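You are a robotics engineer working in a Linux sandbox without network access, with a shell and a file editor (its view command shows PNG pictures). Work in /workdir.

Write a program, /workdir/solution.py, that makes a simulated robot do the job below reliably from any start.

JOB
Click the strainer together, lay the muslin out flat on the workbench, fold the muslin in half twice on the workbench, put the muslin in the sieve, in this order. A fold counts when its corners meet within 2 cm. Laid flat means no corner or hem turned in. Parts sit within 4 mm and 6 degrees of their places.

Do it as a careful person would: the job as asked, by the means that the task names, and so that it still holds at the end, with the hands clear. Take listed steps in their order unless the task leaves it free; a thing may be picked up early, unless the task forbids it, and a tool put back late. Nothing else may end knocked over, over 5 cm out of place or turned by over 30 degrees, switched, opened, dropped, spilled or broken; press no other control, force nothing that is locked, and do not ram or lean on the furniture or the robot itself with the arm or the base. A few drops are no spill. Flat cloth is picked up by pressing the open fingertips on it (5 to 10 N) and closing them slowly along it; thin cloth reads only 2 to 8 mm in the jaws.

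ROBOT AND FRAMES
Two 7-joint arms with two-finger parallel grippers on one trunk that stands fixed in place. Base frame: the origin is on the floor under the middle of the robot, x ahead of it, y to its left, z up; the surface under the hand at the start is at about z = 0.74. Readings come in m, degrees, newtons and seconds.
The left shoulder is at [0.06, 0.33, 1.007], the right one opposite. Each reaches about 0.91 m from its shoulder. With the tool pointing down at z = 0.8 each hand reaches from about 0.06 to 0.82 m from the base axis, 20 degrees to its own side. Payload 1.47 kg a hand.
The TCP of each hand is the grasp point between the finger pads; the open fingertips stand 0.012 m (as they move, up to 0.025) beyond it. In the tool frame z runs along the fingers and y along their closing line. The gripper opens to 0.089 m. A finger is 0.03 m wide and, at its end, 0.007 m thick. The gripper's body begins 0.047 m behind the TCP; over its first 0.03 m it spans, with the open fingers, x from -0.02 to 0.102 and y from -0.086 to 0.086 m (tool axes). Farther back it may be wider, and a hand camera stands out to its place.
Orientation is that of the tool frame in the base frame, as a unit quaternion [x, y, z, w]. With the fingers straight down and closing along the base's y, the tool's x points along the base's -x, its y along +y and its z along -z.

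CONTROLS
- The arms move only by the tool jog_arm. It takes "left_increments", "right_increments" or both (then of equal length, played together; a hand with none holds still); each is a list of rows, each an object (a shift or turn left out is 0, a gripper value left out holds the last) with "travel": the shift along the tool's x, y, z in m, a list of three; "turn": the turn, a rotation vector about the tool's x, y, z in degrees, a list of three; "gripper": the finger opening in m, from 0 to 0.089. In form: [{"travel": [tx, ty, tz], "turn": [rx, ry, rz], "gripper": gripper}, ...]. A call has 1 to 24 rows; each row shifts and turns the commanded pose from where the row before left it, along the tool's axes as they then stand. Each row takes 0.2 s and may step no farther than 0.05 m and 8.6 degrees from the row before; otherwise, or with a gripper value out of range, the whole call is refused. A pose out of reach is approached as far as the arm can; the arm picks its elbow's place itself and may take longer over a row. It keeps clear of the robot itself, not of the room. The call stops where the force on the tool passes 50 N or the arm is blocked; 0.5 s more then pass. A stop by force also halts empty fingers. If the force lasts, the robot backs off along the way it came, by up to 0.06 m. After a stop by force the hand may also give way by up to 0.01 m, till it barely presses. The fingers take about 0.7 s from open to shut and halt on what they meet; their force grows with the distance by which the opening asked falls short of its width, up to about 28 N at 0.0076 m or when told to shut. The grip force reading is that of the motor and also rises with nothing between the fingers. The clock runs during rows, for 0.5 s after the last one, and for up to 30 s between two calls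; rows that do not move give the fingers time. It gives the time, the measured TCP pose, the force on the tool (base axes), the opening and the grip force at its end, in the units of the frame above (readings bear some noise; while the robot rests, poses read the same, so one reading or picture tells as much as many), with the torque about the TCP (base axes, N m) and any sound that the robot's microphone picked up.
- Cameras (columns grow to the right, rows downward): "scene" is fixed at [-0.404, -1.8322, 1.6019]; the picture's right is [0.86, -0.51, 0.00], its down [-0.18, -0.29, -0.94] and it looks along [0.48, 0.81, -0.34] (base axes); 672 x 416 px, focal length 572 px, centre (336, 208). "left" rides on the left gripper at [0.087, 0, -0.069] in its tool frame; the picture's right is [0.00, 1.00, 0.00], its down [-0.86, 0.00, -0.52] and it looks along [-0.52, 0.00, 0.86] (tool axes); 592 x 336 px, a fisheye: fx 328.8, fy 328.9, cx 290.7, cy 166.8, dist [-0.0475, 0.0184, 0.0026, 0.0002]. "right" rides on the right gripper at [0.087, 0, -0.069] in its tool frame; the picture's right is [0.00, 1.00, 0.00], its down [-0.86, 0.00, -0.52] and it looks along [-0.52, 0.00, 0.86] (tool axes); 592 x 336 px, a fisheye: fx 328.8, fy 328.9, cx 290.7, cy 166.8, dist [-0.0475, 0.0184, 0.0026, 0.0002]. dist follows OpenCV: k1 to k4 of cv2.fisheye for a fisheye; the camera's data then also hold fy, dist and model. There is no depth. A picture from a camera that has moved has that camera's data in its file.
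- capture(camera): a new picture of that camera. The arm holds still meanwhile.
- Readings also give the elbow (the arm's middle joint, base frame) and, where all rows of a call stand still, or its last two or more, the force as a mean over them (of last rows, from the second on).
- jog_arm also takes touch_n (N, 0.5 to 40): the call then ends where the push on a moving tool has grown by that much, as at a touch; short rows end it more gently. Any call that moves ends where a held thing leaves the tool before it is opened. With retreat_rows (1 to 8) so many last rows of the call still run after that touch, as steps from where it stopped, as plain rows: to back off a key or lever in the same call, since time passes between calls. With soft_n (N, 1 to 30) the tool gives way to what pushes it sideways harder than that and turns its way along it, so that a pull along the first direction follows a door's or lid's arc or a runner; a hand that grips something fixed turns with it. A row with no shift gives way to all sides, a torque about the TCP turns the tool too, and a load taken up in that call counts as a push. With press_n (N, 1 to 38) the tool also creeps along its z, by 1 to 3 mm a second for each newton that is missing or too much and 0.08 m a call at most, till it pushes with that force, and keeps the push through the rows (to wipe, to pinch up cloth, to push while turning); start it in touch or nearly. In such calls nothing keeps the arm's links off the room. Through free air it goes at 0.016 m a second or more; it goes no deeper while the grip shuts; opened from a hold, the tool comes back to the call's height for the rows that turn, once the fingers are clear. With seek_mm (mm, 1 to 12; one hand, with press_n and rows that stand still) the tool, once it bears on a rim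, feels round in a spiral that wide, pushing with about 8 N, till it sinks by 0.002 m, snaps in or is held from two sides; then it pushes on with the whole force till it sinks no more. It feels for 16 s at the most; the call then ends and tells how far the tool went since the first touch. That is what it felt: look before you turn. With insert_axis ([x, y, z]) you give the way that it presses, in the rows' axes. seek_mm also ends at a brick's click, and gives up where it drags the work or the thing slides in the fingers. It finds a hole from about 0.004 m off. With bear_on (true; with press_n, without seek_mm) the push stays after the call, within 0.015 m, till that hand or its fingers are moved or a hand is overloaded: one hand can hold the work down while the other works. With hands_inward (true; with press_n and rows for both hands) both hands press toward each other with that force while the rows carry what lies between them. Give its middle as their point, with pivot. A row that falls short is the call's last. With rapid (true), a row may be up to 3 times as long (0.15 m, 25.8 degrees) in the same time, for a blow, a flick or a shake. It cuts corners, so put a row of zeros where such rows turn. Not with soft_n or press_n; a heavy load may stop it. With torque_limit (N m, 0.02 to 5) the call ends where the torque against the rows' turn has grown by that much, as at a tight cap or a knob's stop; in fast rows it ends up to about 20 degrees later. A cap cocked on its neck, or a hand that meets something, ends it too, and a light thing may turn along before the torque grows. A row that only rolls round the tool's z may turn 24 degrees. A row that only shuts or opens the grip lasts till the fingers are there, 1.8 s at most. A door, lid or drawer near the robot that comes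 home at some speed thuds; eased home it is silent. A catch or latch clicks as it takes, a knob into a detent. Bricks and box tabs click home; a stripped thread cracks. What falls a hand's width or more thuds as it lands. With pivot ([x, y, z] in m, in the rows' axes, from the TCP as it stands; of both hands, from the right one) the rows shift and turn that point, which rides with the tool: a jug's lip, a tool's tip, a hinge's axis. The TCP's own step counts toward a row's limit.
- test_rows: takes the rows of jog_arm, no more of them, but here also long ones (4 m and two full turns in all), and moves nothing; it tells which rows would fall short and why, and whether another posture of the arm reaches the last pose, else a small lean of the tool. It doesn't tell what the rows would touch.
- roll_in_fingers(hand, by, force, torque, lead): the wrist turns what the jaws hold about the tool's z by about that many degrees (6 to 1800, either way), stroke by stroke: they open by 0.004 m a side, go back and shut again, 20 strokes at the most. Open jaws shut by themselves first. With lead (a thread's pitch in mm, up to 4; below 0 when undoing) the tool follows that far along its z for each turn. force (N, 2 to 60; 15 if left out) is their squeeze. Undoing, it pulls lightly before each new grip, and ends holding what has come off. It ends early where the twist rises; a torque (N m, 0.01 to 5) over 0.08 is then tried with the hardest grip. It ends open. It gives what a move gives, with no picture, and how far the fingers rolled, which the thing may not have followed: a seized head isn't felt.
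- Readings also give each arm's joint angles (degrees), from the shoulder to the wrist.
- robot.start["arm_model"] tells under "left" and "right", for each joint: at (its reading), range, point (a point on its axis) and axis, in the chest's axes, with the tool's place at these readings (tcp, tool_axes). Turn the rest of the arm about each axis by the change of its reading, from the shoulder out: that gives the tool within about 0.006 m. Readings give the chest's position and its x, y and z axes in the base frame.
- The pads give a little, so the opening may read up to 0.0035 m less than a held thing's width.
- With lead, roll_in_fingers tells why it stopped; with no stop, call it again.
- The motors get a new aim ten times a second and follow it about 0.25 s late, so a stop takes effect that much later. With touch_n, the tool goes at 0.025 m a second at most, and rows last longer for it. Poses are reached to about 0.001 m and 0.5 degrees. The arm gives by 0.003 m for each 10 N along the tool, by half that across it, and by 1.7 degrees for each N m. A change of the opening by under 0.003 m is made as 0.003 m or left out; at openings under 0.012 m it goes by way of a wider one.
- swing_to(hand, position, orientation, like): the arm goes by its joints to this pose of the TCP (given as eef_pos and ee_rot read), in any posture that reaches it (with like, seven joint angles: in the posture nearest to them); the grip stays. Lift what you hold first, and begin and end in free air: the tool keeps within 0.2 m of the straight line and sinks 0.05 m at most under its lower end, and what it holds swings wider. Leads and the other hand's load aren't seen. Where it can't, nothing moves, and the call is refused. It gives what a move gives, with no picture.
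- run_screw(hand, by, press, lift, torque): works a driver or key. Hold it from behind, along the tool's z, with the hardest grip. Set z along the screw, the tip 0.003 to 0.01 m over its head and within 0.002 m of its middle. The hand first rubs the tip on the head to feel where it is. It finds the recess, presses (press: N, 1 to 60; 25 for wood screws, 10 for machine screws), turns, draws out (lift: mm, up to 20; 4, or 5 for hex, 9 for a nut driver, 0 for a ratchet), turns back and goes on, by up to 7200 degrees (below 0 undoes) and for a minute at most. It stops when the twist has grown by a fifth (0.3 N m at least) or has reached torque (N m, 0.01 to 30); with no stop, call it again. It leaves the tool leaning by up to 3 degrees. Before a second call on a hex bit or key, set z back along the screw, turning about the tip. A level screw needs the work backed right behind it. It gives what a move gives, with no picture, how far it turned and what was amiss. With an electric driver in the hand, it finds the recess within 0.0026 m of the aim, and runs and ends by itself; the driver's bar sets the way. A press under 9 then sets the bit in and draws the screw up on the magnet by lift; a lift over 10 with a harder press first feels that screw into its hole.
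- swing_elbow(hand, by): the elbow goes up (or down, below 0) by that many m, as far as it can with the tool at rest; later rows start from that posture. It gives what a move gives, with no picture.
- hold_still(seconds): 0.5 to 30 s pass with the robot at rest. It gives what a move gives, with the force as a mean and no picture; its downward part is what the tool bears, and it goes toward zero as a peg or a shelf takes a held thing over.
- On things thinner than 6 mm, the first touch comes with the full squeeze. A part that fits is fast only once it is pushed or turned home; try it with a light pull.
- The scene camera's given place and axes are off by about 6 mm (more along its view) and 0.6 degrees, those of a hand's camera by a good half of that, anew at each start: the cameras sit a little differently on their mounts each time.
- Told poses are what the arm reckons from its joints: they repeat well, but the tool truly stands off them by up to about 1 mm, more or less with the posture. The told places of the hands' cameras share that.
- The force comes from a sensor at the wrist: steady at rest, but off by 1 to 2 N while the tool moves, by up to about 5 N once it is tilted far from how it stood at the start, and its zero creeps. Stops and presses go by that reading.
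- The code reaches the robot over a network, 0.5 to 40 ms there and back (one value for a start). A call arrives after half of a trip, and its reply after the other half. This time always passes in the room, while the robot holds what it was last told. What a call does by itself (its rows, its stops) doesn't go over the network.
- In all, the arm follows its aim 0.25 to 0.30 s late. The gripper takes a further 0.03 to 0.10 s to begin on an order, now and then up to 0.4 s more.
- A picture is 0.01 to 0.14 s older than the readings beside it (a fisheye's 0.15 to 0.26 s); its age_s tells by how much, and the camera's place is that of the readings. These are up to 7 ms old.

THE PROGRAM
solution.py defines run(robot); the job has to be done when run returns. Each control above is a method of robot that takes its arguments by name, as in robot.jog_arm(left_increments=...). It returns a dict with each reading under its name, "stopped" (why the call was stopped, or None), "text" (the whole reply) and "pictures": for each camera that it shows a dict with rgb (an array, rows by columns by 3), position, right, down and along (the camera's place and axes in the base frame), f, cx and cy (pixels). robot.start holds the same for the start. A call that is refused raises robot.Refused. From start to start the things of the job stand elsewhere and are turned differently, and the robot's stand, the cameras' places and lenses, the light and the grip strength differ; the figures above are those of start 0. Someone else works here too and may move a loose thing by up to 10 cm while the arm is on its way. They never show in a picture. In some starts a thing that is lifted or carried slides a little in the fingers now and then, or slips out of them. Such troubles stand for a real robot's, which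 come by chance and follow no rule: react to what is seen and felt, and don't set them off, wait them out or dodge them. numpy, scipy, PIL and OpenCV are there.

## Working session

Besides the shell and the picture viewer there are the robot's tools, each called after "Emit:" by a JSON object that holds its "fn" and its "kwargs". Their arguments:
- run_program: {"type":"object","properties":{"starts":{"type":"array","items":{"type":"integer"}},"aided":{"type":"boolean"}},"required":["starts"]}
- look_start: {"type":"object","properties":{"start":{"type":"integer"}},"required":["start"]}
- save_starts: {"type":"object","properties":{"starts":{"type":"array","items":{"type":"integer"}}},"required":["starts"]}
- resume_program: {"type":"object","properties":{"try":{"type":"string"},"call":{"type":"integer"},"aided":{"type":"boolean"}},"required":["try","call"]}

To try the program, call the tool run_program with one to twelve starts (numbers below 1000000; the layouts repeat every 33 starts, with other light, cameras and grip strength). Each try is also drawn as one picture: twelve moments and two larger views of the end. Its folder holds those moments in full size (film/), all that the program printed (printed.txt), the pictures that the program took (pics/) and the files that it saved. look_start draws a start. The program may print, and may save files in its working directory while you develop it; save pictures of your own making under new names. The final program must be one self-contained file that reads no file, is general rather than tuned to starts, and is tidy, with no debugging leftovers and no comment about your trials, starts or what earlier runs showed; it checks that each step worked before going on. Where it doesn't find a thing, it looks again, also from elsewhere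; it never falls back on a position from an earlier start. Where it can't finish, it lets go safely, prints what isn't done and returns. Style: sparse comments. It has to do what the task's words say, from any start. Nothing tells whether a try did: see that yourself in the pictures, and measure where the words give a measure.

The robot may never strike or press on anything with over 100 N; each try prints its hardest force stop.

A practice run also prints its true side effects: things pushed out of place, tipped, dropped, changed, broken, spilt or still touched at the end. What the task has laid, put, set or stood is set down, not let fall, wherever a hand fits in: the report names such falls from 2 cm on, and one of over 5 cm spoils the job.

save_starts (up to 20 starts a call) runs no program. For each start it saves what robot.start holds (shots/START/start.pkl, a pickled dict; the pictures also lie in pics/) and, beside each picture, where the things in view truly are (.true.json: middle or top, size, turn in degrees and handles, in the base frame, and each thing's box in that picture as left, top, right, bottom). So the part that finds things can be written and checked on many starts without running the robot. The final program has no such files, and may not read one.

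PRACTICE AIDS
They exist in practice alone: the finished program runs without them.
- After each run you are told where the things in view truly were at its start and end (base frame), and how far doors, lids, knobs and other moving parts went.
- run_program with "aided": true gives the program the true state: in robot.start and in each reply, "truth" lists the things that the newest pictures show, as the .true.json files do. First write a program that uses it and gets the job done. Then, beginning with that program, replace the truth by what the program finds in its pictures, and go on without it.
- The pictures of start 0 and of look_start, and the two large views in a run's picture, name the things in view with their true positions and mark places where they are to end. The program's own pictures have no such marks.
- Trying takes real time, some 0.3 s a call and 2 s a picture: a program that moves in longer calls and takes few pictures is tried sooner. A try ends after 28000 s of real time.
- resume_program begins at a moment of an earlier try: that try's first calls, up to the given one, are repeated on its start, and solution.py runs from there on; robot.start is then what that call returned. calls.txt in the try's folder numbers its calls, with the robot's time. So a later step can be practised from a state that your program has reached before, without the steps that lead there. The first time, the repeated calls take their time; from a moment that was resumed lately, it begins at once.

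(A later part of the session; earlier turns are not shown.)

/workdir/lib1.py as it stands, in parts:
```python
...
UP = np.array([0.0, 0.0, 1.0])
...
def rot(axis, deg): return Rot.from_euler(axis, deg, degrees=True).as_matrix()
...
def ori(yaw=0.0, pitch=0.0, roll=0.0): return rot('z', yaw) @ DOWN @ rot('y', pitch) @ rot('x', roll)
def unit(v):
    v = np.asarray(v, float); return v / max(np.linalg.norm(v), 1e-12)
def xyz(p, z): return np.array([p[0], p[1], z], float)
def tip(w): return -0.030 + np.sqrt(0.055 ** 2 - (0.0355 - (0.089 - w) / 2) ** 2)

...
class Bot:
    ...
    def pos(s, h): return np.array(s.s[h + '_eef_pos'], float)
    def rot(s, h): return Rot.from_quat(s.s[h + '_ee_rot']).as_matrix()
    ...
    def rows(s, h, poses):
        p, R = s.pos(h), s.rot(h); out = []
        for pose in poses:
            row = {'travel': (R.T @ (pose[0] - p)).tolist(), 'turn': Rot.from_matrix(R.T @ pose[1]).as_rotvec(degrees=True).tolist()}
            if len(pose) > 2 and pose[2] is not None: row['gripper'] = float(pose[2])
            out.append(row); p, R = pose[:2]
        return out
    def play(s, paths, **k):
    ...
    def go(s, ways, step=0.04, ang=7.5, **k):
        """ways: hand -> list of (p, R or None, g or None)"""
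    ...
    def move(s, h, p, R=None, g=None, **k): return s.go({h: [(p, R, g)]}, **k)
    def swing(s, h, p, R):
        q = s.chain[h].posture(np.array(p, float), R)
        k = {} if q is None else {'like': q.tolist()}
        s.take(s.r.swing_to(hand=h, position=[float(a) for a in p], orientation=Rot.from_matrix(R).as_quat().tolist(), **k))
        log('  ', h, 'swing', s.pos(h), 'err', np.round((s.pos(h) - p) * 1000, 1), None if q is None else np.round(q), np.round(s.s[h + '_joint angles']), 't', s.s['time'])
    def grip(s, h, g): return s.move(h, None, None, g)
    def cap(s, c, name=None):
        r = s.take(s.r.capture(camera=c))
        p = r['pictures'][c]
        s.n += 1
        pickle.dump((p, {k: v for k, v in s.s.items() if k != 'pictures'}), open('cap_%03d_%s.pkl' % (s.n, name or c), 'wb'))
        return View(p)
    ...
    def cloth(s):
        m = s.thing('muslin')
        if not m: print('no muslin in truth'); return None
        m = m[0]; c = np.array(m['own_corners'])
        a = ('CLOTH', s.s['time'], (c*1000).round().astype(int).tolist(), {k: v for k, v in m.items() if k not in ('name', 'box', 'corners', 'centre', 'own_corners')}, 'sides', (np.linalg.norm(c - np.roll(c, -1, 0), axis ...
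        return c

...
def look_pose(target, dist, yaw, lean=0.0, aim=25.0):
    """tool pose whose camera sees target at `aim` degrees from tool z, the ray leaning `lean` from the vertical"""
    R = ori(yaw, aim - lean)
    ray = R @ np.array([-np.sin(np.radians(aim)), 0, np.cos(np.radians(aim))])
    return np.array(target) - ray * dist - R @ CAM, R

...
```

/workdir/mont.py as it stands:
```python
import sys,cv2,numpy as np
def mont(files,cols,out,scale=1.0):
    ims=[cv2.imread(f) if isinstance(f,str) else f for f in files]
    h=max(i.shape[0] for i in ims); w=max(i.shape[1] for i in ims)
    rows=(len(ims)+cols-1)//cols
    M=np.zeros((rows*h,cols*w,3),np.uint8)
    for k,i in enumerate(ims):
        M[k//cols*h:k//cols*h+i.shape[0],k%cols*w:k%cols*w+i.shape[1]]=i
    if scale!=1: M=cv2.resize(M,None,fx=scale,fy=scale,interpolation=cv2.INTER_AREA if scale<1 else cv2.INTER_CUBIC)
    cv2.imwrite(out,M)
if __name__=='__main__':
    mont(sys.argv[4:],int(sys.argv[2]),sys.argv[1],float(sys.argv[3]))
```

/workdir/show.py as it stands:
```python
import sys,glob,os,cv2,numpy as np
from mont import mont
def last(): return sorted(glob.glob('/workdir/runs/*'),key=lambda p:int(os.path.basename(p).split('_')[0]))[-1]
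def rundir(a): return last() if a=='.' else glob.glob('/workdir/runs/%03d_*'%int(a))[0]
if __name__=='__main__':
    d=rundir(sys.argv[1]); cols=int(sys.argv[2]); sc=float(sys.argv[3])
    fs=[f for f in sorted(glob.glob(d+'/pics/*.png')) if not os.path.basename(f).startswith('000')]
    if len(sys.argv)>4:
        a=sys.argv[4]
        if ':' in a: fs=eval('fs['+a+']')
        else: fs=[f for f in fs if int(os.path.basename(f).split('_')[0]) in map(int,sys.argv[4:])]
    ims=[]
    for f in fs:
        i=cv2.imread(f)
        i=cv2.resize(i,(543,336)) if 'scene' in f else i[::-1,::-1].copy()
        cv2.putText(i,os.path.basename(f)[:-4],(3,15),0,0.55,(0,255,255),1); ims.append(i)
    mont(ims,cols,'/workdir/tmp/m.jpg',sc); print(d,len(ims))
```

View /workdir/tmp/m.jpg

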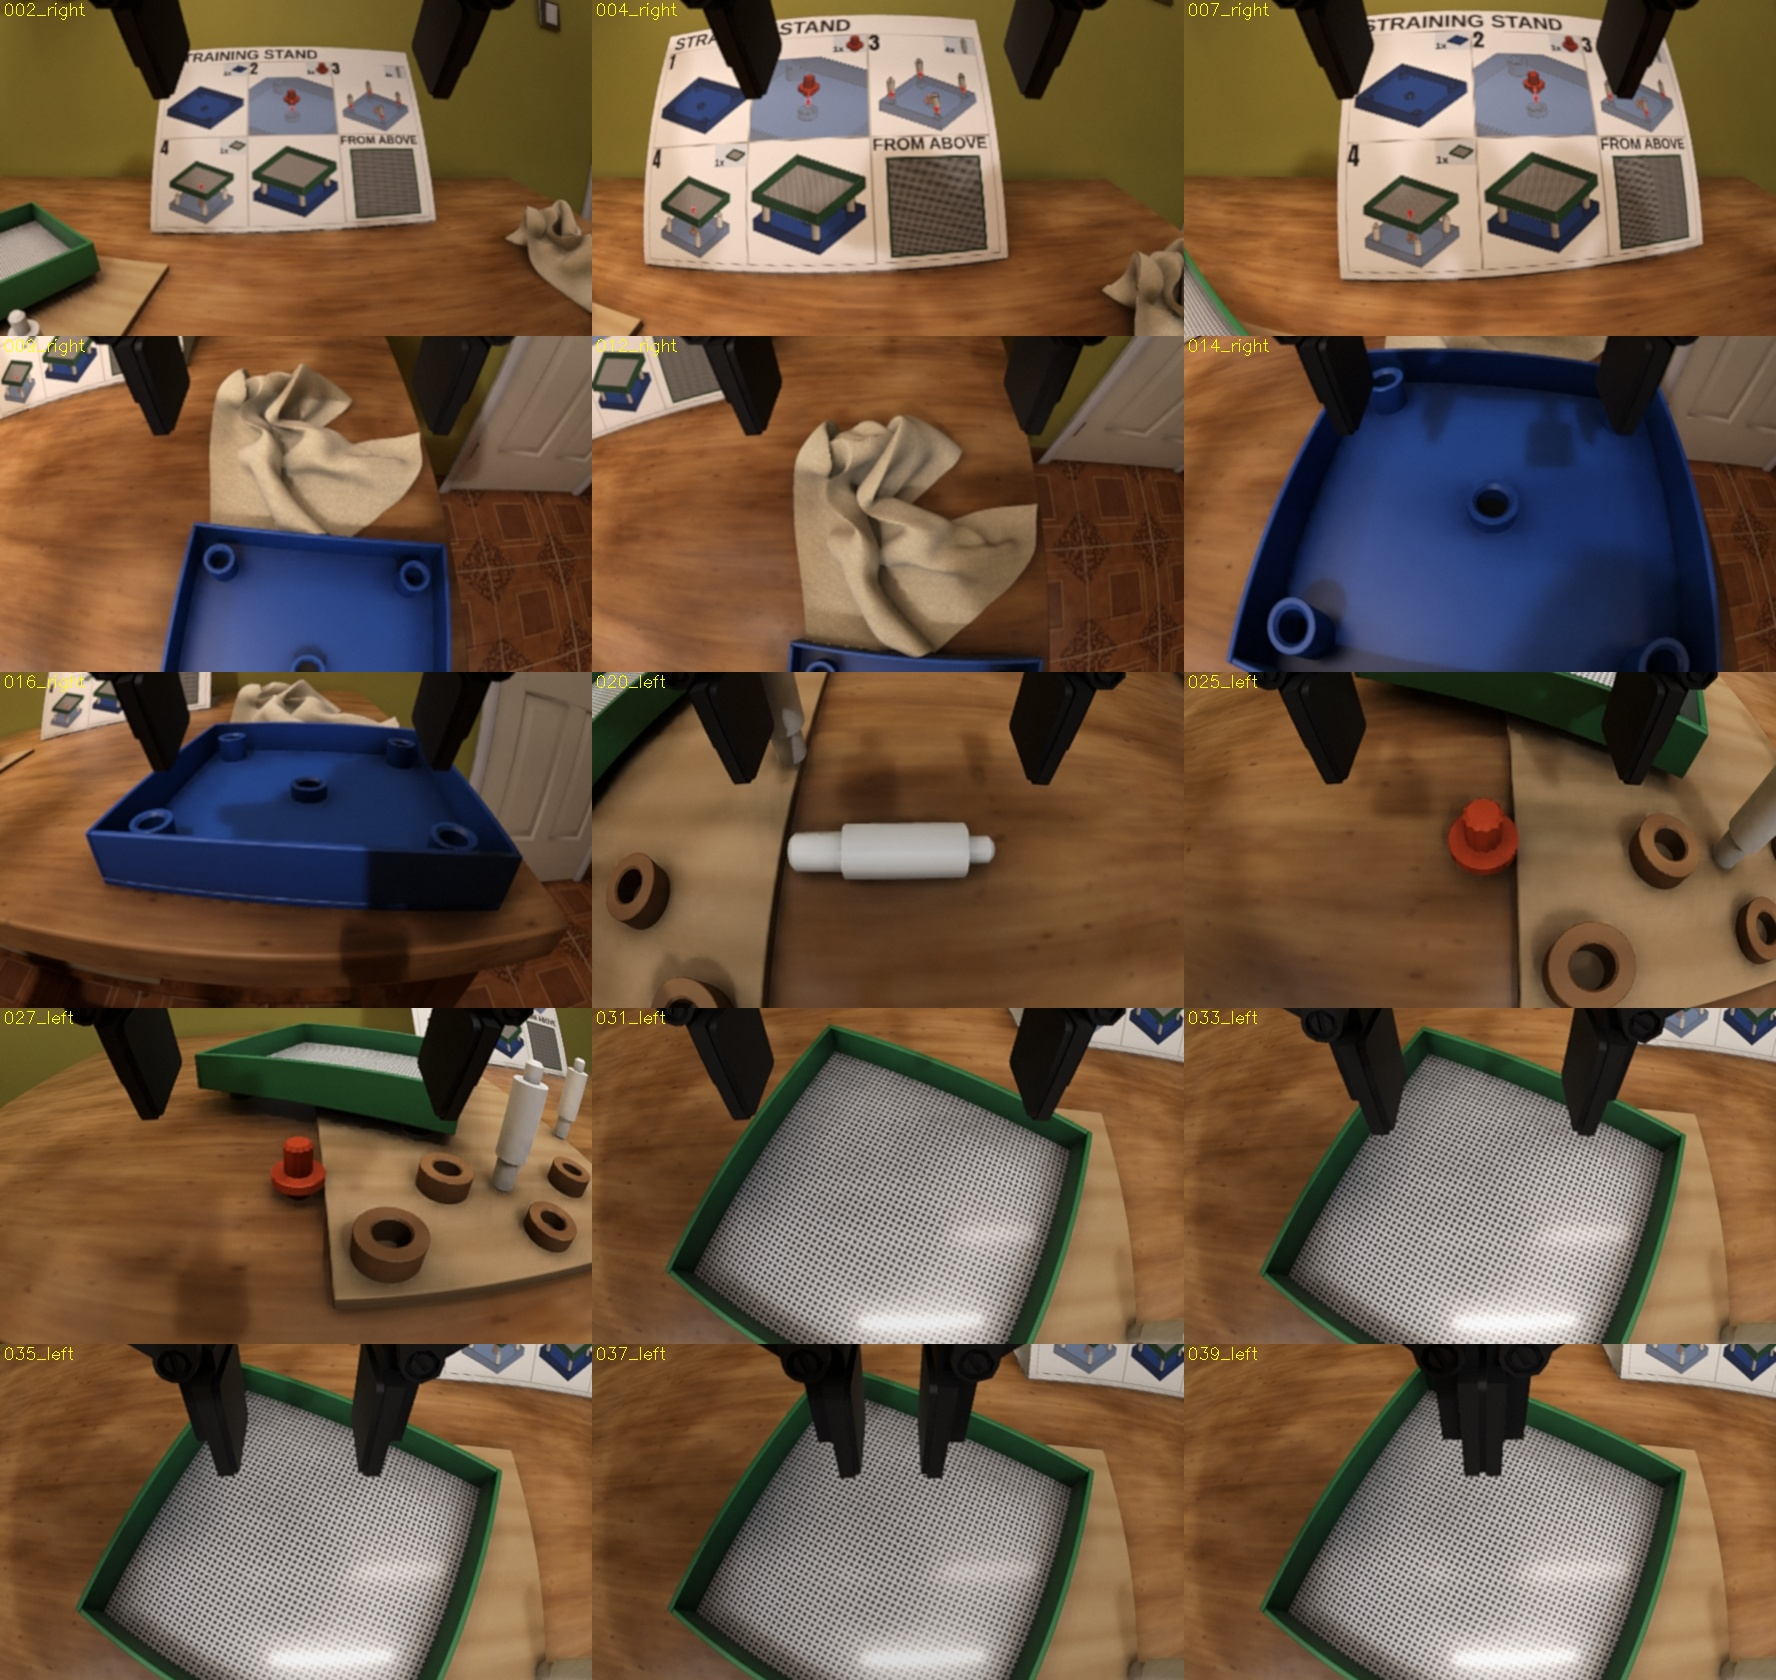

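```bash
cd /workdir; cat >> lib1.py <<'EOF'

def slide(b, h, xy, yaw, d, turn, n=3):
    w = 0.089; R = ori(yaw)
    b.move(h, xyz(xy, 0.84), R, w)
    b.move(h, xyz(xy, 0.74 + tip(w) + 0.012), R, w)
    b.move(h, xyz(xy, 0.74 + tip(w) - 0.01), R, w, touch_n=1.5, step=0.0015)
    P, R = b.pos(h), b.rot(h)
    k = int(max(np.linalg.norm(d) / 0.012, abs(turn) / 5, 3))
    b.play({h: [(P, R)] * 1 + [(P + xyz(d, 0) * f, rot('z', turn * f) @ R) for f in np.linspace(0, 1, k + 1)[1:]]}, press_n=n)
    b.move(h, b.pos(h) + UP * 0.10)
def az(v): return np.degrees(np.arctan2(v[1], v[0]))
def wrap(a): return (a + 180) % 360 - 180
EOF
cat > e2.py <<'EOF'
def run(robot):
    b = Bot(robot)
    h = 'right'; XE = 0.24
    b.cap('right'); c = b.cloth()
    b.move('left', [0.35, 0.35, 1.0])
    for k in range(3):
        e = unit((c[3] + c[0] - c[2] - c[1])[:2])
        mid = c[:, :2].mean(0) + np.array([e[1], -e[0]]) * 0.08
        goal = np.array([XE - 0.028 + 0.163, 0.0])
        d = goal - mid; turn = wrap(180 - az(e))
        print('need', d, turn)
        if np.linalg.norm(d) < 0.004 and abs(turn) < 2: break
        slide(b, h, mid, az(e) - 270, d, turn)
        b.cap(h); c = b.cloth()
    p, R = look_pose([XE + 0.12, 0.0, 0.76], 0.38, -90 + 360, 55)
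    b.swing('left', p, R)
    b.cap('left')
    R = ori(-90, 0, -45); z = R[:, 2]; w = 0.06
    T = np.array([XE - 0.003, 0.0, 0.743]); P = T - z * 0.0245
    b.go({h: [(P + [0.0, 0, 0.10], R, w), (P + [-0.02, 0, 0.03], R, w), (P + [-0.012, 0, 0.0], R, w), (P, R, w)]}, step=0.02, touch_n=8)
    b.cap('left'); b.cap(h); b.cloth()
    b.play({h: [(P, R, g) for g in np.linspace(w, 0, 8)]})
    b.cap('left'); b.cap(h); b.cloth()
    b.move(h, P + [0.02, 0, 0.07], ori(-90, 0, -25), step=0.02)
    b.cap('left'); b.cap(h); b.cloth()
EOF
cat lib1.py e2.py > solution.py
```

```text
(no output)
```

Emit:
{"fn": "resume_program", "kwargs": {"try": "014_start7", "call": 95, "aided": true}}

```text
start 7: the program ran to its end; ended at 173 s after 25 calls; force stops 0; side effects: strain cloth is still touched; picture: runs/019_start7/film.png
truly, at the start (base frame, m): catch basin middle [0.373, -0.278, 0.758], turned -96.0 degrees; mesh tray middle [0.542, 0.324, 0.773], turned -176.0 degrees; drain plug middle [0.372, 0.362, 0.766], turned 169.0 degrees; stand leg middle [0.347, 0.491, 0.79], turned -60.0 degrees; stand leg middle [0.313, 0.399, 0.79], turned -170.0 degrees; stand leg middle [0.281, 0.35, 0.79], turned -53.0 degrees; stand leg middle [0.336, 0.25, 0.79], turned 113.0 degrees; muslin middle [0.611, -0.288, 0.76], its own corners [[0.703, -0.225, 0.741], [0.667, -0.337, 0.741], [0.616, -0.435, 0.761], [0.49, -0.223, 0.759]], 33% lying open; workbench top [0.63, 0.3, 0.74], turned -90.0 degrees; sieve top [0.542, 0.324, 0.767], turned -176.0 degrees; strainer board middle [0.451, 0.353, 0.751], turned -99.0 degrees; strainer leaflet middle [0.808, 0.068, 0.873], turned -90.0 degrees
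truly, at the end (base frame, m): catch basin middle [0.452, -0.351, 0.758], turned -90.0 degrees; mesh tray middle [0.542, 0.324, 0.773], turned -176.0 degrees; stand leg middle [0.347, 0.491, 0.79], turned -60.0 degrees; stand leg middle [0.336, 0.25, 0.79], turned 113.0 degrees; muslin middle [0.377, 0.002, 0.754], its own corners [[0.225, -0.07, 0.808], [0.531, -0.081, 0.75], [0.53, -0.087, 0.741], [0.236, -0.016, 0.757]], 46% lying open; sieve top [0.542, 0.324, 0.767], turned -176.0 degrees; strainer board middle [0.451, 0.353, 0.751], turned -99.0 degrees
CLOTH 133.7 [[287, 173, 742], [282, -150, 749], [287, -149, 741], [286, 175, 741]] {'top_z': 0.757, 'lies_open': 0.5} sides [323   9 324   2] 0.0396 0.0883
need [ 0.0095 -0.0118] 90.35421978081445
CLOTH 146.4 [[206, -60, 732], [515, -105, 750], [515, -111, 741], [210, -59, 724]] {'top_z': 0.755, 'lies_open': 0.49} sides [313  11 310   9] 0.0396 0.0883
need [0.001  0.0047] 8.977418433862653
CLOTH 153.4 [[212, -75, 739], [530, -82, 750], [530, -87, 741], [215, -74, 729]] {'top_z': 0.754, 'lies_open': 0.48} sides [318  10 315  10] 0.0396 0.0883
need [ 0.0007 -0.0005] 1.8096911586829094
CLOTH 167.2 [[212, -75, 739], [530, -82, 750], [530, -87, 741], [215, -74, 729]] {'top_z': 0.754, 'lies_open': 0.48} sides [318  10 315  10] 0.0396 0.0595
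CLOTH 171.2 [[213, -71, 740], [530, -82, 750], [530, -87, 741], [215, -60, 730]] {'top_z': 0.759, 'lies_open': 0.49} sides [317  10 316  15] 0.0396 0.0024
CLOTH 172.6 [[225, -70, 808], [531, -81, 750], [530, -87, 741], [236, -16, 757]] {'top_z': 0.825, 'lies_open': 0.46} sides [312  11 303  75] 0.0396 0.0024
```

```bash
cd /workdir; python3 show.py 19 3 1.0; cat runs/019*/log.txt | cut -c1-220 | tail -22
```

```text
/workdir/runs/019_start7 11
   right at [0.3659 0.0112 0.8398] err [ 0.4 -0.6 -0.2] [-0.  -0.1 -0. ] [ 77  10 -29 129   7  42  43] F [0.1, -0.2, -0.2] g 0.0883 0.1 t 137.8 wall 4
   right at [0.3659 0.0117 0.7636] err [ 0.4 -0.1 -0.4] [-0.2 -0.1 -0. ] [ 76  21 -27 130  18  32  36] F [0.0, 0.2, 0.6] g 0.0883 0.1 t 138.7 wall 4
   !! ["stopped in row 9 (right hand): the force on the tool changed by as much as was asked; the commanded pose now lies on the row's line, as far along as the tool got"]
   right at [0.3661 0.0121 0.7544] err [ 0.6  0.3 12.4] [-0.1 -0.1 -0. ] [ 75  23 -26 130  19  31  35] F [0.1, 0.1, 0.6] g 0.0883 0.3 t 141.0 wall 8
   right at [0.3757 0.0004 0.7539] err [ 0.1  0.1 -0.5] [ 0.   0.2 -0.3] [ 54  20  -7 132   5  28 -48] F [-0.2, 0.5, 3.1] g 0.0888 1.0 t 145.3 wall 22
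   right at [ 0.3738 -0.0003  0.8527] err [-1.9 -0.7 -1.2] [-0.2 -0.   0.2] [ 54   6  -8 130   1  44 -44] F [0.3, 0.2, 0.2] g 0.0883 0.0 t 146.4 wall 25
CLOTH 146.4 [[206, -60, 732], [515, -105, 750], [515, -111, 741], [210, -59, 724]] {'top_z': 0.755, 'lies_open': 0.49} sides [313  11 310   9] 0.0396 0.0883
   right at [ 0.3751 -0.0045  0.8396] err [ 1.1  0.2 -0.4] [-0.2  0.   0.1] [ 54   8  -8 131   1  42 -36] F [0.1, 0.0, -0.1] g 0.0883 0.1 t 147.4 wall 27
   right at [ 0.3736 -0.0047  0.7647] err [-0.4  0.   0.7] [-0.2  0.   0. ] [ 53  18  -6 133   4  30 -38] F [0.3, 0.1, -0.1] g 0.0883 0.0 t 148.5 wall 28
   !! ["stopped in row 10 (right hand): the force on the tool changed by as much as was asked; the commanded pose now lies on the row's line, as far along as the tool got"]
   right at [ 0.3735 -0.0042  0.7543] err [-0.5  0.5 12.3] [-0.2  0.   0. ] [ 52  19  -6 133   4  28 -38] F [0.3, 0.2, 0.9] g 0.0883 0.4 t 150.9 wall 33
   right at [0.375  0.0004 0.754 ] err [ 0.5 -0.1 -0.3] [ 0.2 -0.2 -0. ] [ 51  20  -4 132   3  29 -46] F [0.5, 0.2, 2.3] g 0.0888 1.3 t 152.3 wall 38
   right at [ 0.374  -0.0007  0.8521] err [-1.  -1.1 -1.9] [-0.1  0.1  0. ] [ 50   7  -4 130   0  44 -44] F [-0.2, 0.4, -0.1] g 0.0883 0.0 t 153.4 wall 40
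CLOTH 153.4 [[212, -75, 739], [530, -82, 750], [530, -87, 741], [215, -74, 729]] {'top_z': 0.754, 'lies_open': 0.48} sides [318  10 315  10] 0.0396 0.0883
   left swing [0.3603 0.2012 0.962 ] err [ 0.3 -0.2  0.3] [  5. -32.  -1. 151.  34.  62.  78.] [  5. -32.   0. 151.  34.  62.  78.] t 157.3
   !! ["right hand out of reach, approached as far as the arm can: row 13 (row 13: the arm would meet the robot's body; short by 0.012 m and 0.0 degrees)"]
   right at [ 0.2012 -0.0001  0.7874] err [-18.5  -0.1  27.1] [0.2 0.2 0.1] [ 62   7  25 150 -72  51  59] F [0.1, 0.2, -0.1] g 0.0595 0.1 t 167.2 wall 53
CLOTH 167.2 [[212, -75, 739], [530, -82, 750], [530, -87, 741], [215, -74, 729]] {'top_z': 0.754, 'lies_open': 0.48} sides [318  10 315  10] 0.0396 0.0595
   right at [0.2177 0.0004 0.7624] err [-2.   0.4  2.1] [-0.2 -0.1 -0.1] [ 61  13  23 149 -80  51  64] F [0.4, 0.0, 1.3] g 0.0024 18.3 t 171.2 wall 66
CLOTH 171.2 [[213, -71, 740], [530, -82, 750], [530, -87, 741], [215, -60, 730]] {'top_z': 0.759, 'lies_open': 0.49} sides [317  10 316  15] 0.0396 0.0024
   right at [ 0.24   -0.0009  0.8297] err [ 0.3 -0.9 -0.6] [0.1 0.2 0.1] [ 52  -7  17 153 -43  32  16] F [0.3, 0.2, 0.0] g 0.0024 18.1 t 172.6 wall 74
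CLOTH 172.6 [[225, -70, 808], [531, -81, 750], [530, -87, 741], [236, -16, 757]] {'top_z': 0.825, 'lies_open': 0.46} sides [312  11 303  75] 0.0396 0.0024
```

View /workdir/tmp/m.jpg

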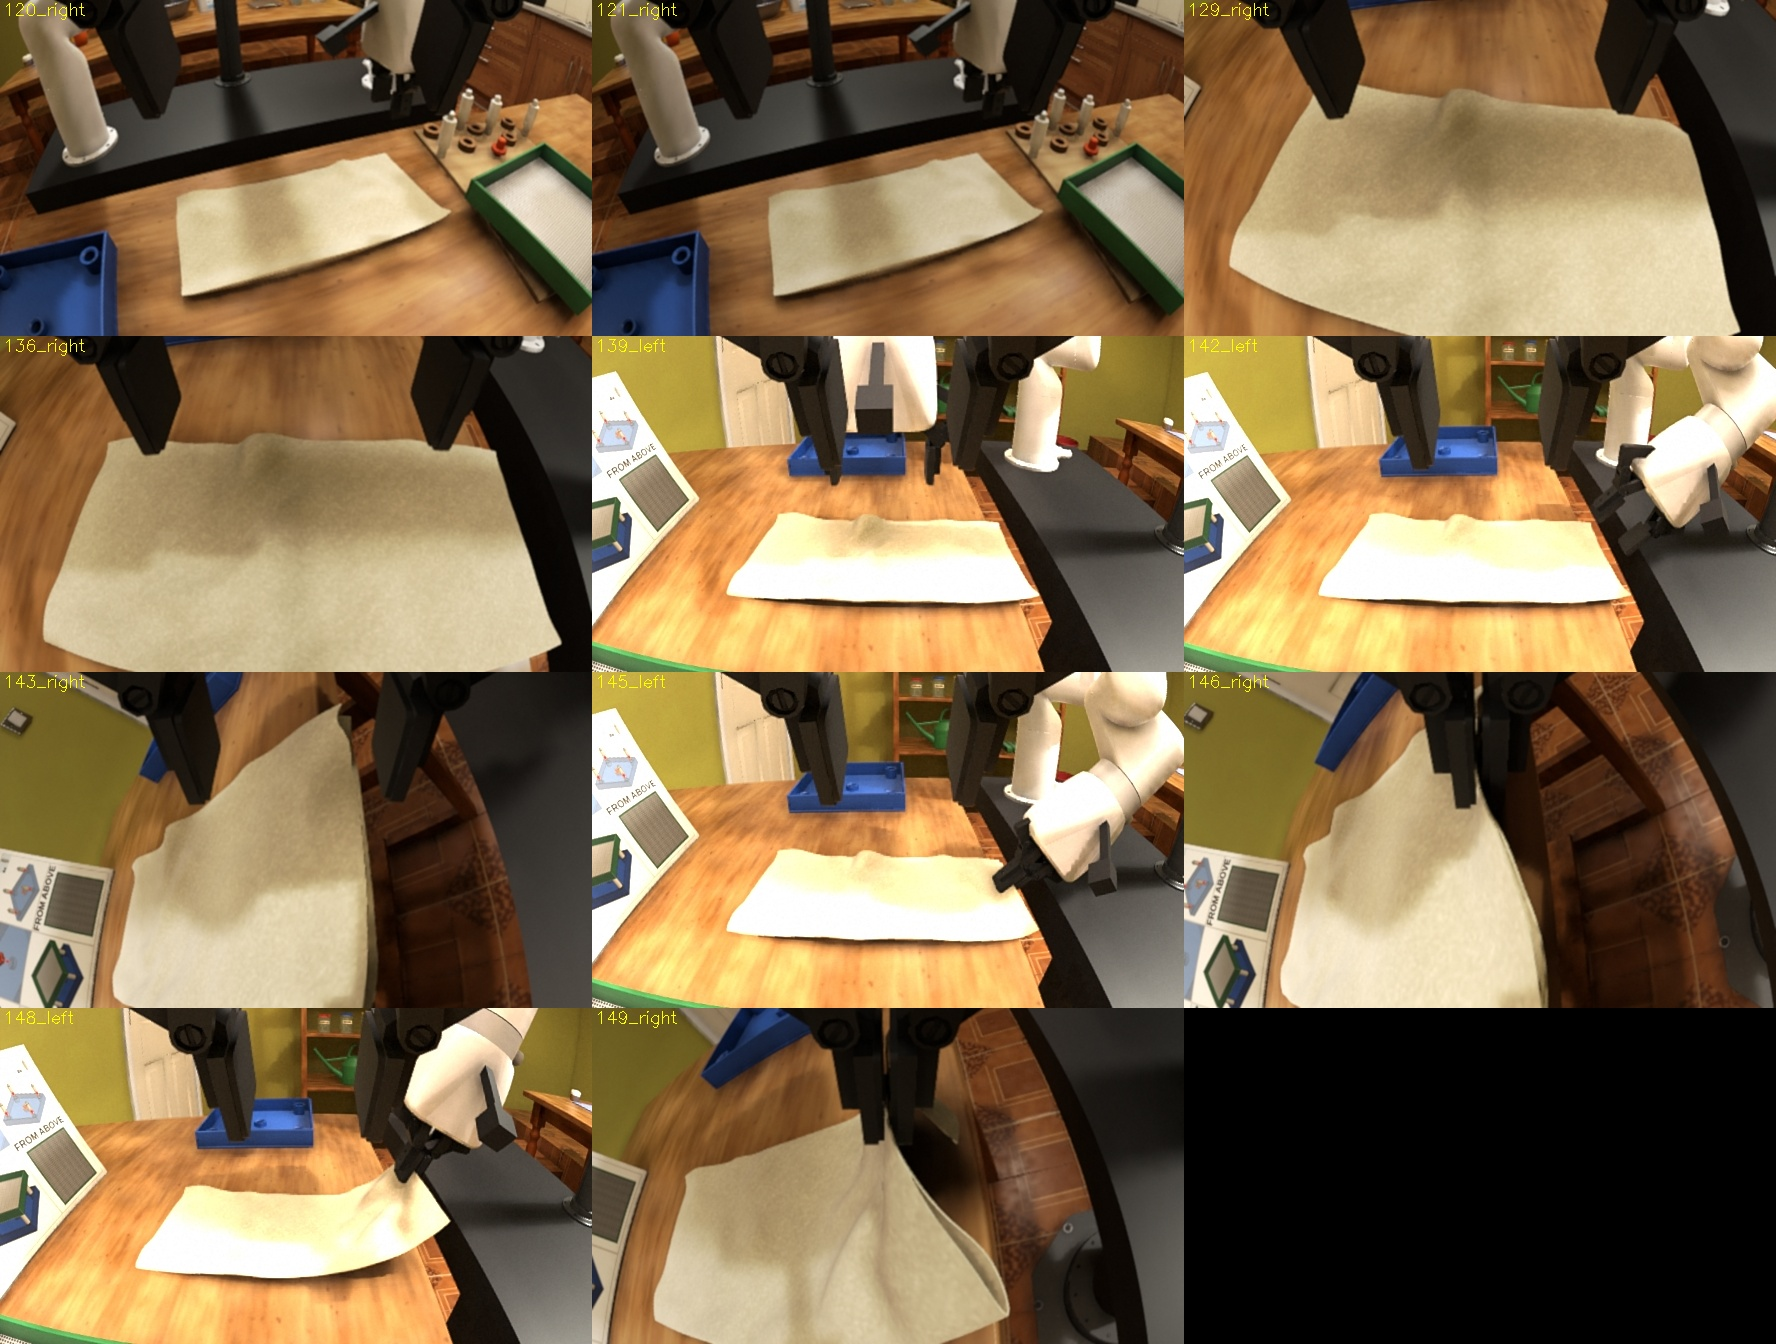

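```bash
cd /workdir; tail -8 runs/019*/calls.txt | cut -c1-150; cat > e2.py <<'EOF'
def run(robot):
    b = Bot(robot)
    h = 'right'; XE = 0.24
    def at(x, z, roll):
        R = ori(-90, 0, roll); return (np.array([x, 0, z]) - R[:, 2] * 0.0245, R, None)
    for w in ([at(0.26, 0.765, -15), at(0.29, 0.78, 10)], [at(0.34, 0.80, 30)], [at(0.40, 0.805, 35)], [at(0.46, 0.79, 35)], [at(0.505, 0.755, 30)]):
        b.go({h: w}, step=0.015)
        b.cap('left'); b.cap(h); b.cloth()
    b.grip(h, 0.02)
    b.move(h, b.pos(h) - b.rot(h)[:, 2] * 0.08, step=0.02)
    b.cap('left'); b.cap(h); b.cloth()
EOF
cat lib1.py e2.py > solution.py
```

```text
113 167.2 s capture
114 167.2 s capture
115 171.2 s jog_arm
116 171.2 s capture
117 171.2 s capture
118 172.6 s jog_arm
119 172.6 s capture
120 172.6 s capture
```

Emit:
{"fn": "resume_program", "kwargs": {"try": "019_start7", "call": 115, "aided": true}}

```text
start 7: the program ran to its end; ended at 182 s after 19 calls; force stops 0; side effects: none; picture: runs/020_start7/film.png
truly, at the start (base frame, m): catch basin middle [0.373, -0.278, 0.758], turned -96.0 degrees; mesh tray middle [0.542, 0.324, 0.773], turned -176.0 degrees; drain plug middle [0.372, 0.362, 0.766], turned 169.0 degrees; stand leg middle [0.347, 0.491, 0.79], turned -60.0 degrees; stand leg middle [0.313, 0.399, 0.79], turned -170.0 degrees; stand leg middle [0.281, 0.35, 0.79], turned -53.0 degrees; stand leg middle [0.336, 0.25, 0.79], turned 113.0 degrees; muslin middle [0.611, -0.288, 0.76], its own corners [[0.703, -0.225, 0.741], [0.667, -0.337, 0.741], [0.616, -0.435, 0.761], [0.49, -0.223, 0.759]], 33% lying open; workbench top [0.63, 0.3, 0.74], turned -90.0 degrees; sieve top [0.542, 0.324, 0.767], turned -176.0 degrees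; strainer board middle [0.451, 0.353, 0.751], turned -99.0 degrees; strainer leaflet middle [0.808, 0.068, 0.873], turned -90.0 degrees
truly, at the end (base frame, m): catch basin middle [0.452, -0.351, 0.758], turned -90.0 degrees; mesh tray middle [0.542, 0.324, 0.773], turned -176.0 degrees; stand leg middle [0.336, 0.25, 0.79], turned 113.0 degrees; muslin middle [0.456, 0.002, 0.744], its own corners [[0.529, -0.075, 0.748], [0.535, -0.08, 0.75], [0.533, -0.086, 0.741], [0.459, -0.01, 0.744]], 26% lying open; sieve top [0.542, 0.324, 0.767], turned -176.0 degrees; strainer leaflet middle [0.808, 0.068, 0.873], turned -90.0 degrees; strainer board middle [0.451, 0.353, 0.751], turned -99.0 degrees
CLOTH 173.5 [[249, -48, 792], [530, -82, 750], [530, -87, 741], [256, -21, 741]] {'top_z': 0.809, 'lies_open': 0.42} sides [286  10 282  58] 0.0396 0.0024
CLOTH 175.1 [[364, -71, 806], [531, -82, 750], [530, -87, 741], [292, -12, 783]] {'top_z': 0.816, 'lies_open': 0.37} sides [176  10 253  96] 0.0396 0.0024
CLOTH 176.7 [[425, -71, 806], [531, -82, 750], [530, -87, 741], [366, -6, 767]] {'top_z': 0.819, 'lies_open': 0.32} sides [120  10 185  96] 0.0396 0.0024
CLOTH 178.3 [[482, -73, 792], [531, -81, 750], [530, -87, 741], [426, -6, 753]] {'top_z': 0.805, 'lies_open': 0.28} sides [ 65  11 132  96] 0.0396 0.0024
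CLOTH 179.8 [[527, -72, 760], [534, -80, 750], [533, -86, 741], [456, -10, 744]] {'top_z': 0.771, 'lies_open': 0.26} sides [ 15  11 108  96] 0.0396 0.0024
CLOTH 182.3 [[529, -75, 748], [535, -80, 750], [533, -86, 741], [459, -10, 744]] {'top_z': 0.758, 'lies_open': 0.26} sides [  8  11 106  96] 0.0396 0.0204
```

```bash
cd /workdir; python3 show.py . 4 0.8
```

```text
/workdir/runs/020_start7 12
```

View /workdir/tmp/m.jpg

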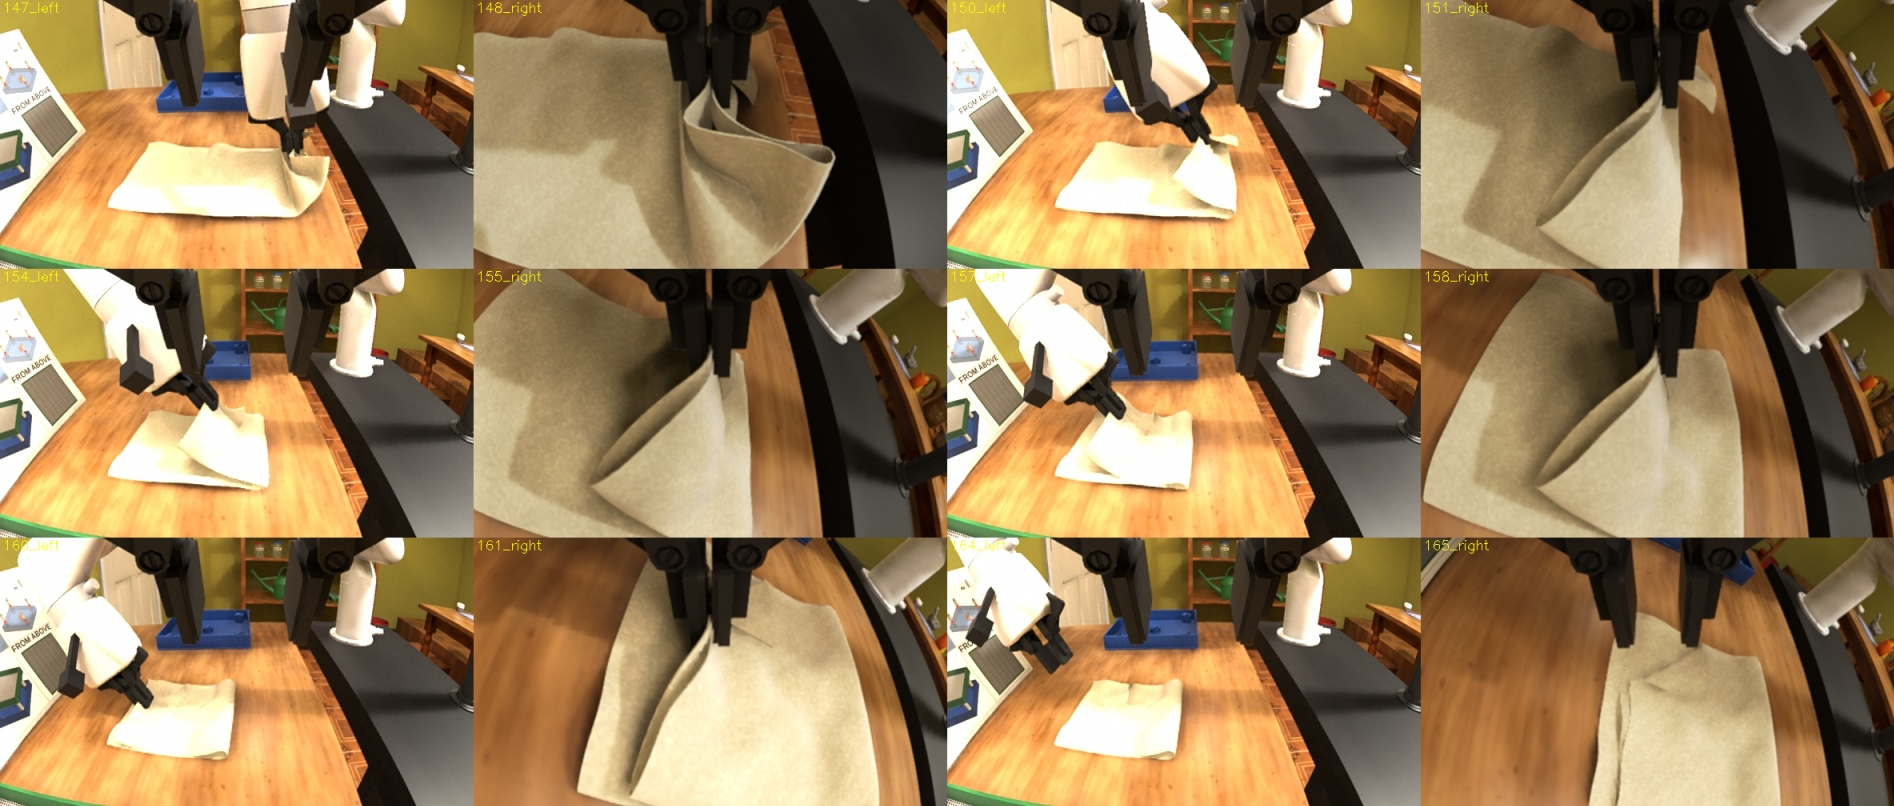

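```bash
cd /workdir; tail -14 runs/019*/calls.txt | head -7 | cut -c1-150; cat > e2.py <<'EOF'
def run(robot):
    b = Bot(robot)
    h = 'right'; XE = 0.24; Y = -0.03
    for L in (35, 40, 45, 50):
      for w, zl in ((0.08, 0.70), (0.06, 0.71), (0.0, 0.742)):
        R = ori(-90, 0, -L)
        P = np.array([XE - 0.004, Y, zl]) + R[:, 1] * w / 2 - R[:, 2] * tip(w)
        r = robot.test_rows(right_increments=b.rows(h, [(P + UP * 0.1, R), (P, R)]))
        print(L, w, P, r['text'][:200])
    R = ori(-90, 0, -42)
    def low(x, z, w): return (np.array([x, Y, z]) + R[:, 1] * w / 2 - R[:, 2] * tip(w), R, w)
    b.go({h: [low(XE - 0.004, 0.82, 0.08), low(XE - 0.035, 0.75, 0.08), low(XE - 0.035, 0.70, 0.08), low(XE - 0.004, 0.70, 0.08)]}, step=0.02)
    b.cap('left'); b.cap(h); b.cloth()
    b.play({h: [low(XE - 0.004, z, 0.08) for z in np.linspace(0.70, 0.742, 5)] + [low(XE - 0.004, 0.742, g) for g in np.linspace(0.08, 0.03, 6)]})
    b.cap('left'); b.cap(h); b.cloth()
    b.play({h: [low(XE - 0.004, 0.742, g) for g in np.linspace(0.03, 0, 5)]})
    b.cap('left'); b.cap(h); b.cloth()
    def at(x, z, roll):
        R = ori(-90, 0, roll); return (np.array([x, Y, z]) - R[:, 2] * 0.0245, R, None)
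    for w in ([at(0.26, 0.765, -15), at(0.29, 0.78, 10)], [at(0.34, 0.80, 30)], [at(0.40, 0.805, 35),at(0.46, 0.79, 35)], [at(0.500, 0.755, 30)]):
        b.go({h: w}, step=0.015)
        b.cap('left'); b.cap(h); b.cloth()
    b.grip(h, 0.02)
    b.move(h, b.pos(h) - b.rot(h)[:, 2] * 0.08, step=0.02)
    b.cap('left'); b.cap(h); b.cloth()
EOF
cat lib1.py e2.py > solution.py
```

```text
107 152.3 s jog_arm
108 153.4 s jog_arm
109 153.4 s capture
110 157.3 s swing_to
111 157.3 s capture
112 167.2 s jog_arm
113 167.2 s capture
```

Emit:
{"fn": "resume_program", "kwargs": {"try": "019_start7", "call": 111, "aided": true}}

```text
start 7: the program ran to its end; ended at 174 s after 37 calls; force stops 0; side effects: none; picture: runs/021_start7/film.png
truly, at the start (base frame, m): catch basin middle [0.373, -0.278, 0.758], turned -96.0 degrees; mesh tray middle [0.542, 0.324, 0.773], turned -176.0 degrees; drain plug middle [0.372, 0.362, 0.766], turned 169.0 degrees; stand leg middle [0.347, 0.491, 0.79], turned -60.0 degrees; stand leg middle [0.313, 0.399, 0.79], turned -170.0 degrees; stand leg middle [0.281, 0.35, 0.79], turned -53.0 degrees; stand leg middle [0.336, 0.25, 0.79], turned 113.0 degrees; muslin middle [0.611, -0.288, 0.76], its own corners [[0.703, -0.225, 0.741], [0.667, -0.337, 0.741], [0.616, -0.435, 0.761], [0.49, -0.223, 0.759]], 33% lying open; workbench top [0.63, 0.3, 0.74], turned -90.0 degrees; sieve top [0.542, 0.324, 0.767], turned -176.0 degrees; strainer board middle [0.451, 0.353, 0.751], turned -99.0 degrees; strainer leaflet middle [0.808, 0.068, 0.873], turned -90.0 degrees
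truly, at the end (base frame, m): catch basin middle [0.452, -0.351, 0.758], turned -90.0 degrees; mesh tray middle [0.542, 0.324, 0.773], turned -176.0 degrees; stand leg middle [0.313, 0.399, 0.79], turned -170.0 degrees; stand leg middle [0.281, 0.35, 0.79], turned -53.0 degrees; stand leg middle [0.336, 0.25, 0.79], turned 113.0 degrees; muslin middle [0.454, -0.001, 0.744], its own corners [[0.539, -0.07, 0.743], [0.535, -0.08, 0.746], [0.534, -0.084, 0.741], [0.522, -0.069, 0.762]], 26% lying open; sieve top [0.542, 0.324, 0.767], turned -176.0 degrees; strainer leaflet middle [0.808, 0.068, 0.873], turned -90.0 degrees; strainer board middle [0.451, 0.353, 0.751], turned -99.0 degrees
obot's body; short by 0.023 m and 0.0 degrees; no clear posture reaches the last pose from here; it does with the tool turned by [0.0
45 0.06 [ 0.2425 -0.03    0.7459] right hand would fall short: row 2 (row 2: the arm would meet the robot's body; short by 0.02 m and 0.0 degrees; no clear posture reaches the last pose from here; it does with the tool turned by [0.0,
45 0.0 [ 0.2188 -0.03    0.7592] right hand would fall short: row 2 (row 2: the arm would meet the robot's body; short by 0.009 m and 0.0 degrees; no clear posture reaches the last pose from here; it does with the tool turned by [0.0
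50 0.08 [ 0.2499 -0.03    0.7406] right hand would fall short: row 2 (row 2: the arm would meet the robot's body; short by 0.031 m and 0.0 degrees; no clear posture reaches the last pose from here; it does with the tool turned by [0.0
50 0.06 [ 0.2393 -0.03    0.7464] right hand would fall short: row 2 (row 2: the arm would meet the robot's body; short by 0.026 m and 0.0 degrees; no clear posture reaches the last pose from here; it does with the tool turned by [0.0
50 0.0 [ 0.2174 -0.03    0.7576] right hand would fall short: row 2 (row 2: the arm would meet the robot's body; short by 0.015 m and 0.0 degrees; no clear posture reaches the last pose from here)
CLOTH 160.7 [[212, -75, 739], [530, -82, 750], [530, -87, 741], [215, -74, 729]] {'top_z': 0.754, 'lies_open': 0.48} sides [318  10 315  10] 0.0396 0.0796
CLOTH 161.4 [[212, -75, 739], [530, -82, 750], [530, -87, 741], [215, -74, 729]] {'top_z': 0.754, 'lies_open': 0.48} sides [318  10 315  10] 0.0396 0.0796
CLOTH 163.1 [[222, -59, 769], [531, -79, 750], [531, -85, 741], [216, -57, 728]] {'top_z': 0.769, 'lies_open': 0.48} sides [310  11 317  41] 0.0396 0.004
CLOTH 165.3 [[311, -55, 803], [531, -79, 750], [531, -85, 741], [272, -63, 789]] {'top_z': 0.803, 'lies_open': 0.42} sides [228  11 264  42] 0.0396 0.0032
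CLOTH 166.9 [[365, -56, 816], [531, -79, 750], [531, -85, 741], [324, -65, 815]] {'top_z': 0.816, 'lies_open': 0.37} sides [180  11 221  42] 0.0396 0.0032
CLOTH 169.5 [[486, -57, 802], [531, -79, 750], [531, -85, 741], [444, -67, 802]] {'top_z': 0.803, 'lies_open': 0.26} sides [ 72  11 108  43] 0.0396 0.0032
CLOTH 170.9 [[525, -56, 771], [534, -78, 750], [534, -84, 741], [483, -64, 769]] {'top_z': 0.771, 'lies_open': 0.25} sides [32 11 62 43] 0.0396 0.0032
CLOTH 173.6 [[539, -70, 743], [535, -80, 746], [534, -84, 741], [522, -69, 762]] {'top_z': 0.77, 'lies_open': 0.26} sides [11  6 28 26] 0.0396 0.0204
```

```bash
cd /workdir; python3 show.py . 4 0.8; head -14 runs/021*/printed.txt; grep '!!' runs/021*/log.txt
```

```text
/workdir/runs/021_start7 17
35 0.08 [ 0.2599 -0.03    0.7356] right hand would fall short: row 2 (row 2: the arm would meet the robot's body; short by 0.008 m and 0.0 degrees; no clear posture reaches the last pose from here; it does with the tool turned by [0.0
35 0.06 [ 0.2486 -0.03    0.7443] right hand would fall short: row 2 (row 2: the arm would meet the robot's body; short by 0.006 m and 0.0 degrees; no clear posture reaches the last pose from here; it does with the tool turned by [0.0
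35 0.0 [ 0.2221 -0.03    0.7619] every row is in reach
40 0.08 [ 0.2567 -0.03    0.7375] right hand would fall short: row 2 (row 2: the arm would meet the robot's body; short by 0.017 m and 0.0 degrees; no clear posture reaches the last pose from here; it does with the tool turned by [0.0
40 0.06 [ 0.2456 -0.03    0.7452] right hand would fall short: row 2 (row 2: the arm would meet the robot's body; short by 0.012 m and 0.0 degrees; no clear posture reaches the last pose from here; it does with the tool turned by [0.0
40 0.0 [ 0.2204 -0.03    0.7606] right hand would fall short: row 2 (row 2: the arm would meet the robot's body; short by 0.004 m and 0.0 degrees; no clear posture reaches the last pose from here; it does with the tool turned by [0.0
45 0.08 [ 0.2534 -0.03    0.7392] right hand would fall short: row 2 (row 2: the arm would meet the robot's body; short by 0.023 m and 0.0 degrees; no clear posture reaches the last pose from here; it does with the tool turned by [0.0
45 0.06 [ 0.2425 -0.03    0.7459] right hand would fall short: row 2 (row 2: the arm would meet the robot's body; short by 0.02 m and 0.0 degrees; no clear posture reaches the last pose from here; it does with the tool turned by [0.0,
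45 0.0 [ 0.2188 -0.03    0.7592] right hand would fall short: row 2 (row 2: the arm would meet the robot's body; short by 0.009 m and 0.0 degrees; no clear posture reaches the last pose from here; it does with the tool turned by [0.0
50 0.08 [ 0.2499 -0.03    0.7406] right hand would fall short: row 2 (row 2: the arm would meet the robot's body; short by 0.031 m and 0.0 degrees; no clear posture reaches the last pose from here; it does with the tool turned by [0.0
50 0.06 [ 0.2393 -0.03    0.7464] right hand would fall short: row 2 (row 2: the arm would meet the robot's body; short by 0.026 m and 0.0 degrees; no clear posture reaches the last pose from here; it does with the tool turned by [0.0
50 0.0 [ 0.2174 -0.03    0.7576] right hand would fall short: row 2 (row 2: the arm would meet the robot's body; short by 0.015 m and 0.0 degrees; no clear posture reaches the last pose from here)
CLOTH 160.7 [[212, -75, 739], [530, -82, 750], [530, -87, 741], [215, -74, 729]] {'top_z': 0.754, 'lies_open': 0.48} sides [318  10 315  10] 0.0396 0.0796
CLOTH 161.4 [[212, -75, 739], [530, -82, 750], [530, -87, 741], [215, -74, 729]] {'top_z': 0.754, 'lies_open': 0.48} sides [318  10 315  10] 0.0396 0.0796
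   !! ["right hand out of reach, approached as far as the arm can: row 13 (row 13: the arm would meet the robot's body; short by 0.007 m and 0.0 degrees)"]
   !! ["right hand out of reach, approached as far as the arm can: row 1 (row 1: the arm would meet the robot's body; short by 0.038 m and 0.0 degrees)"]
```

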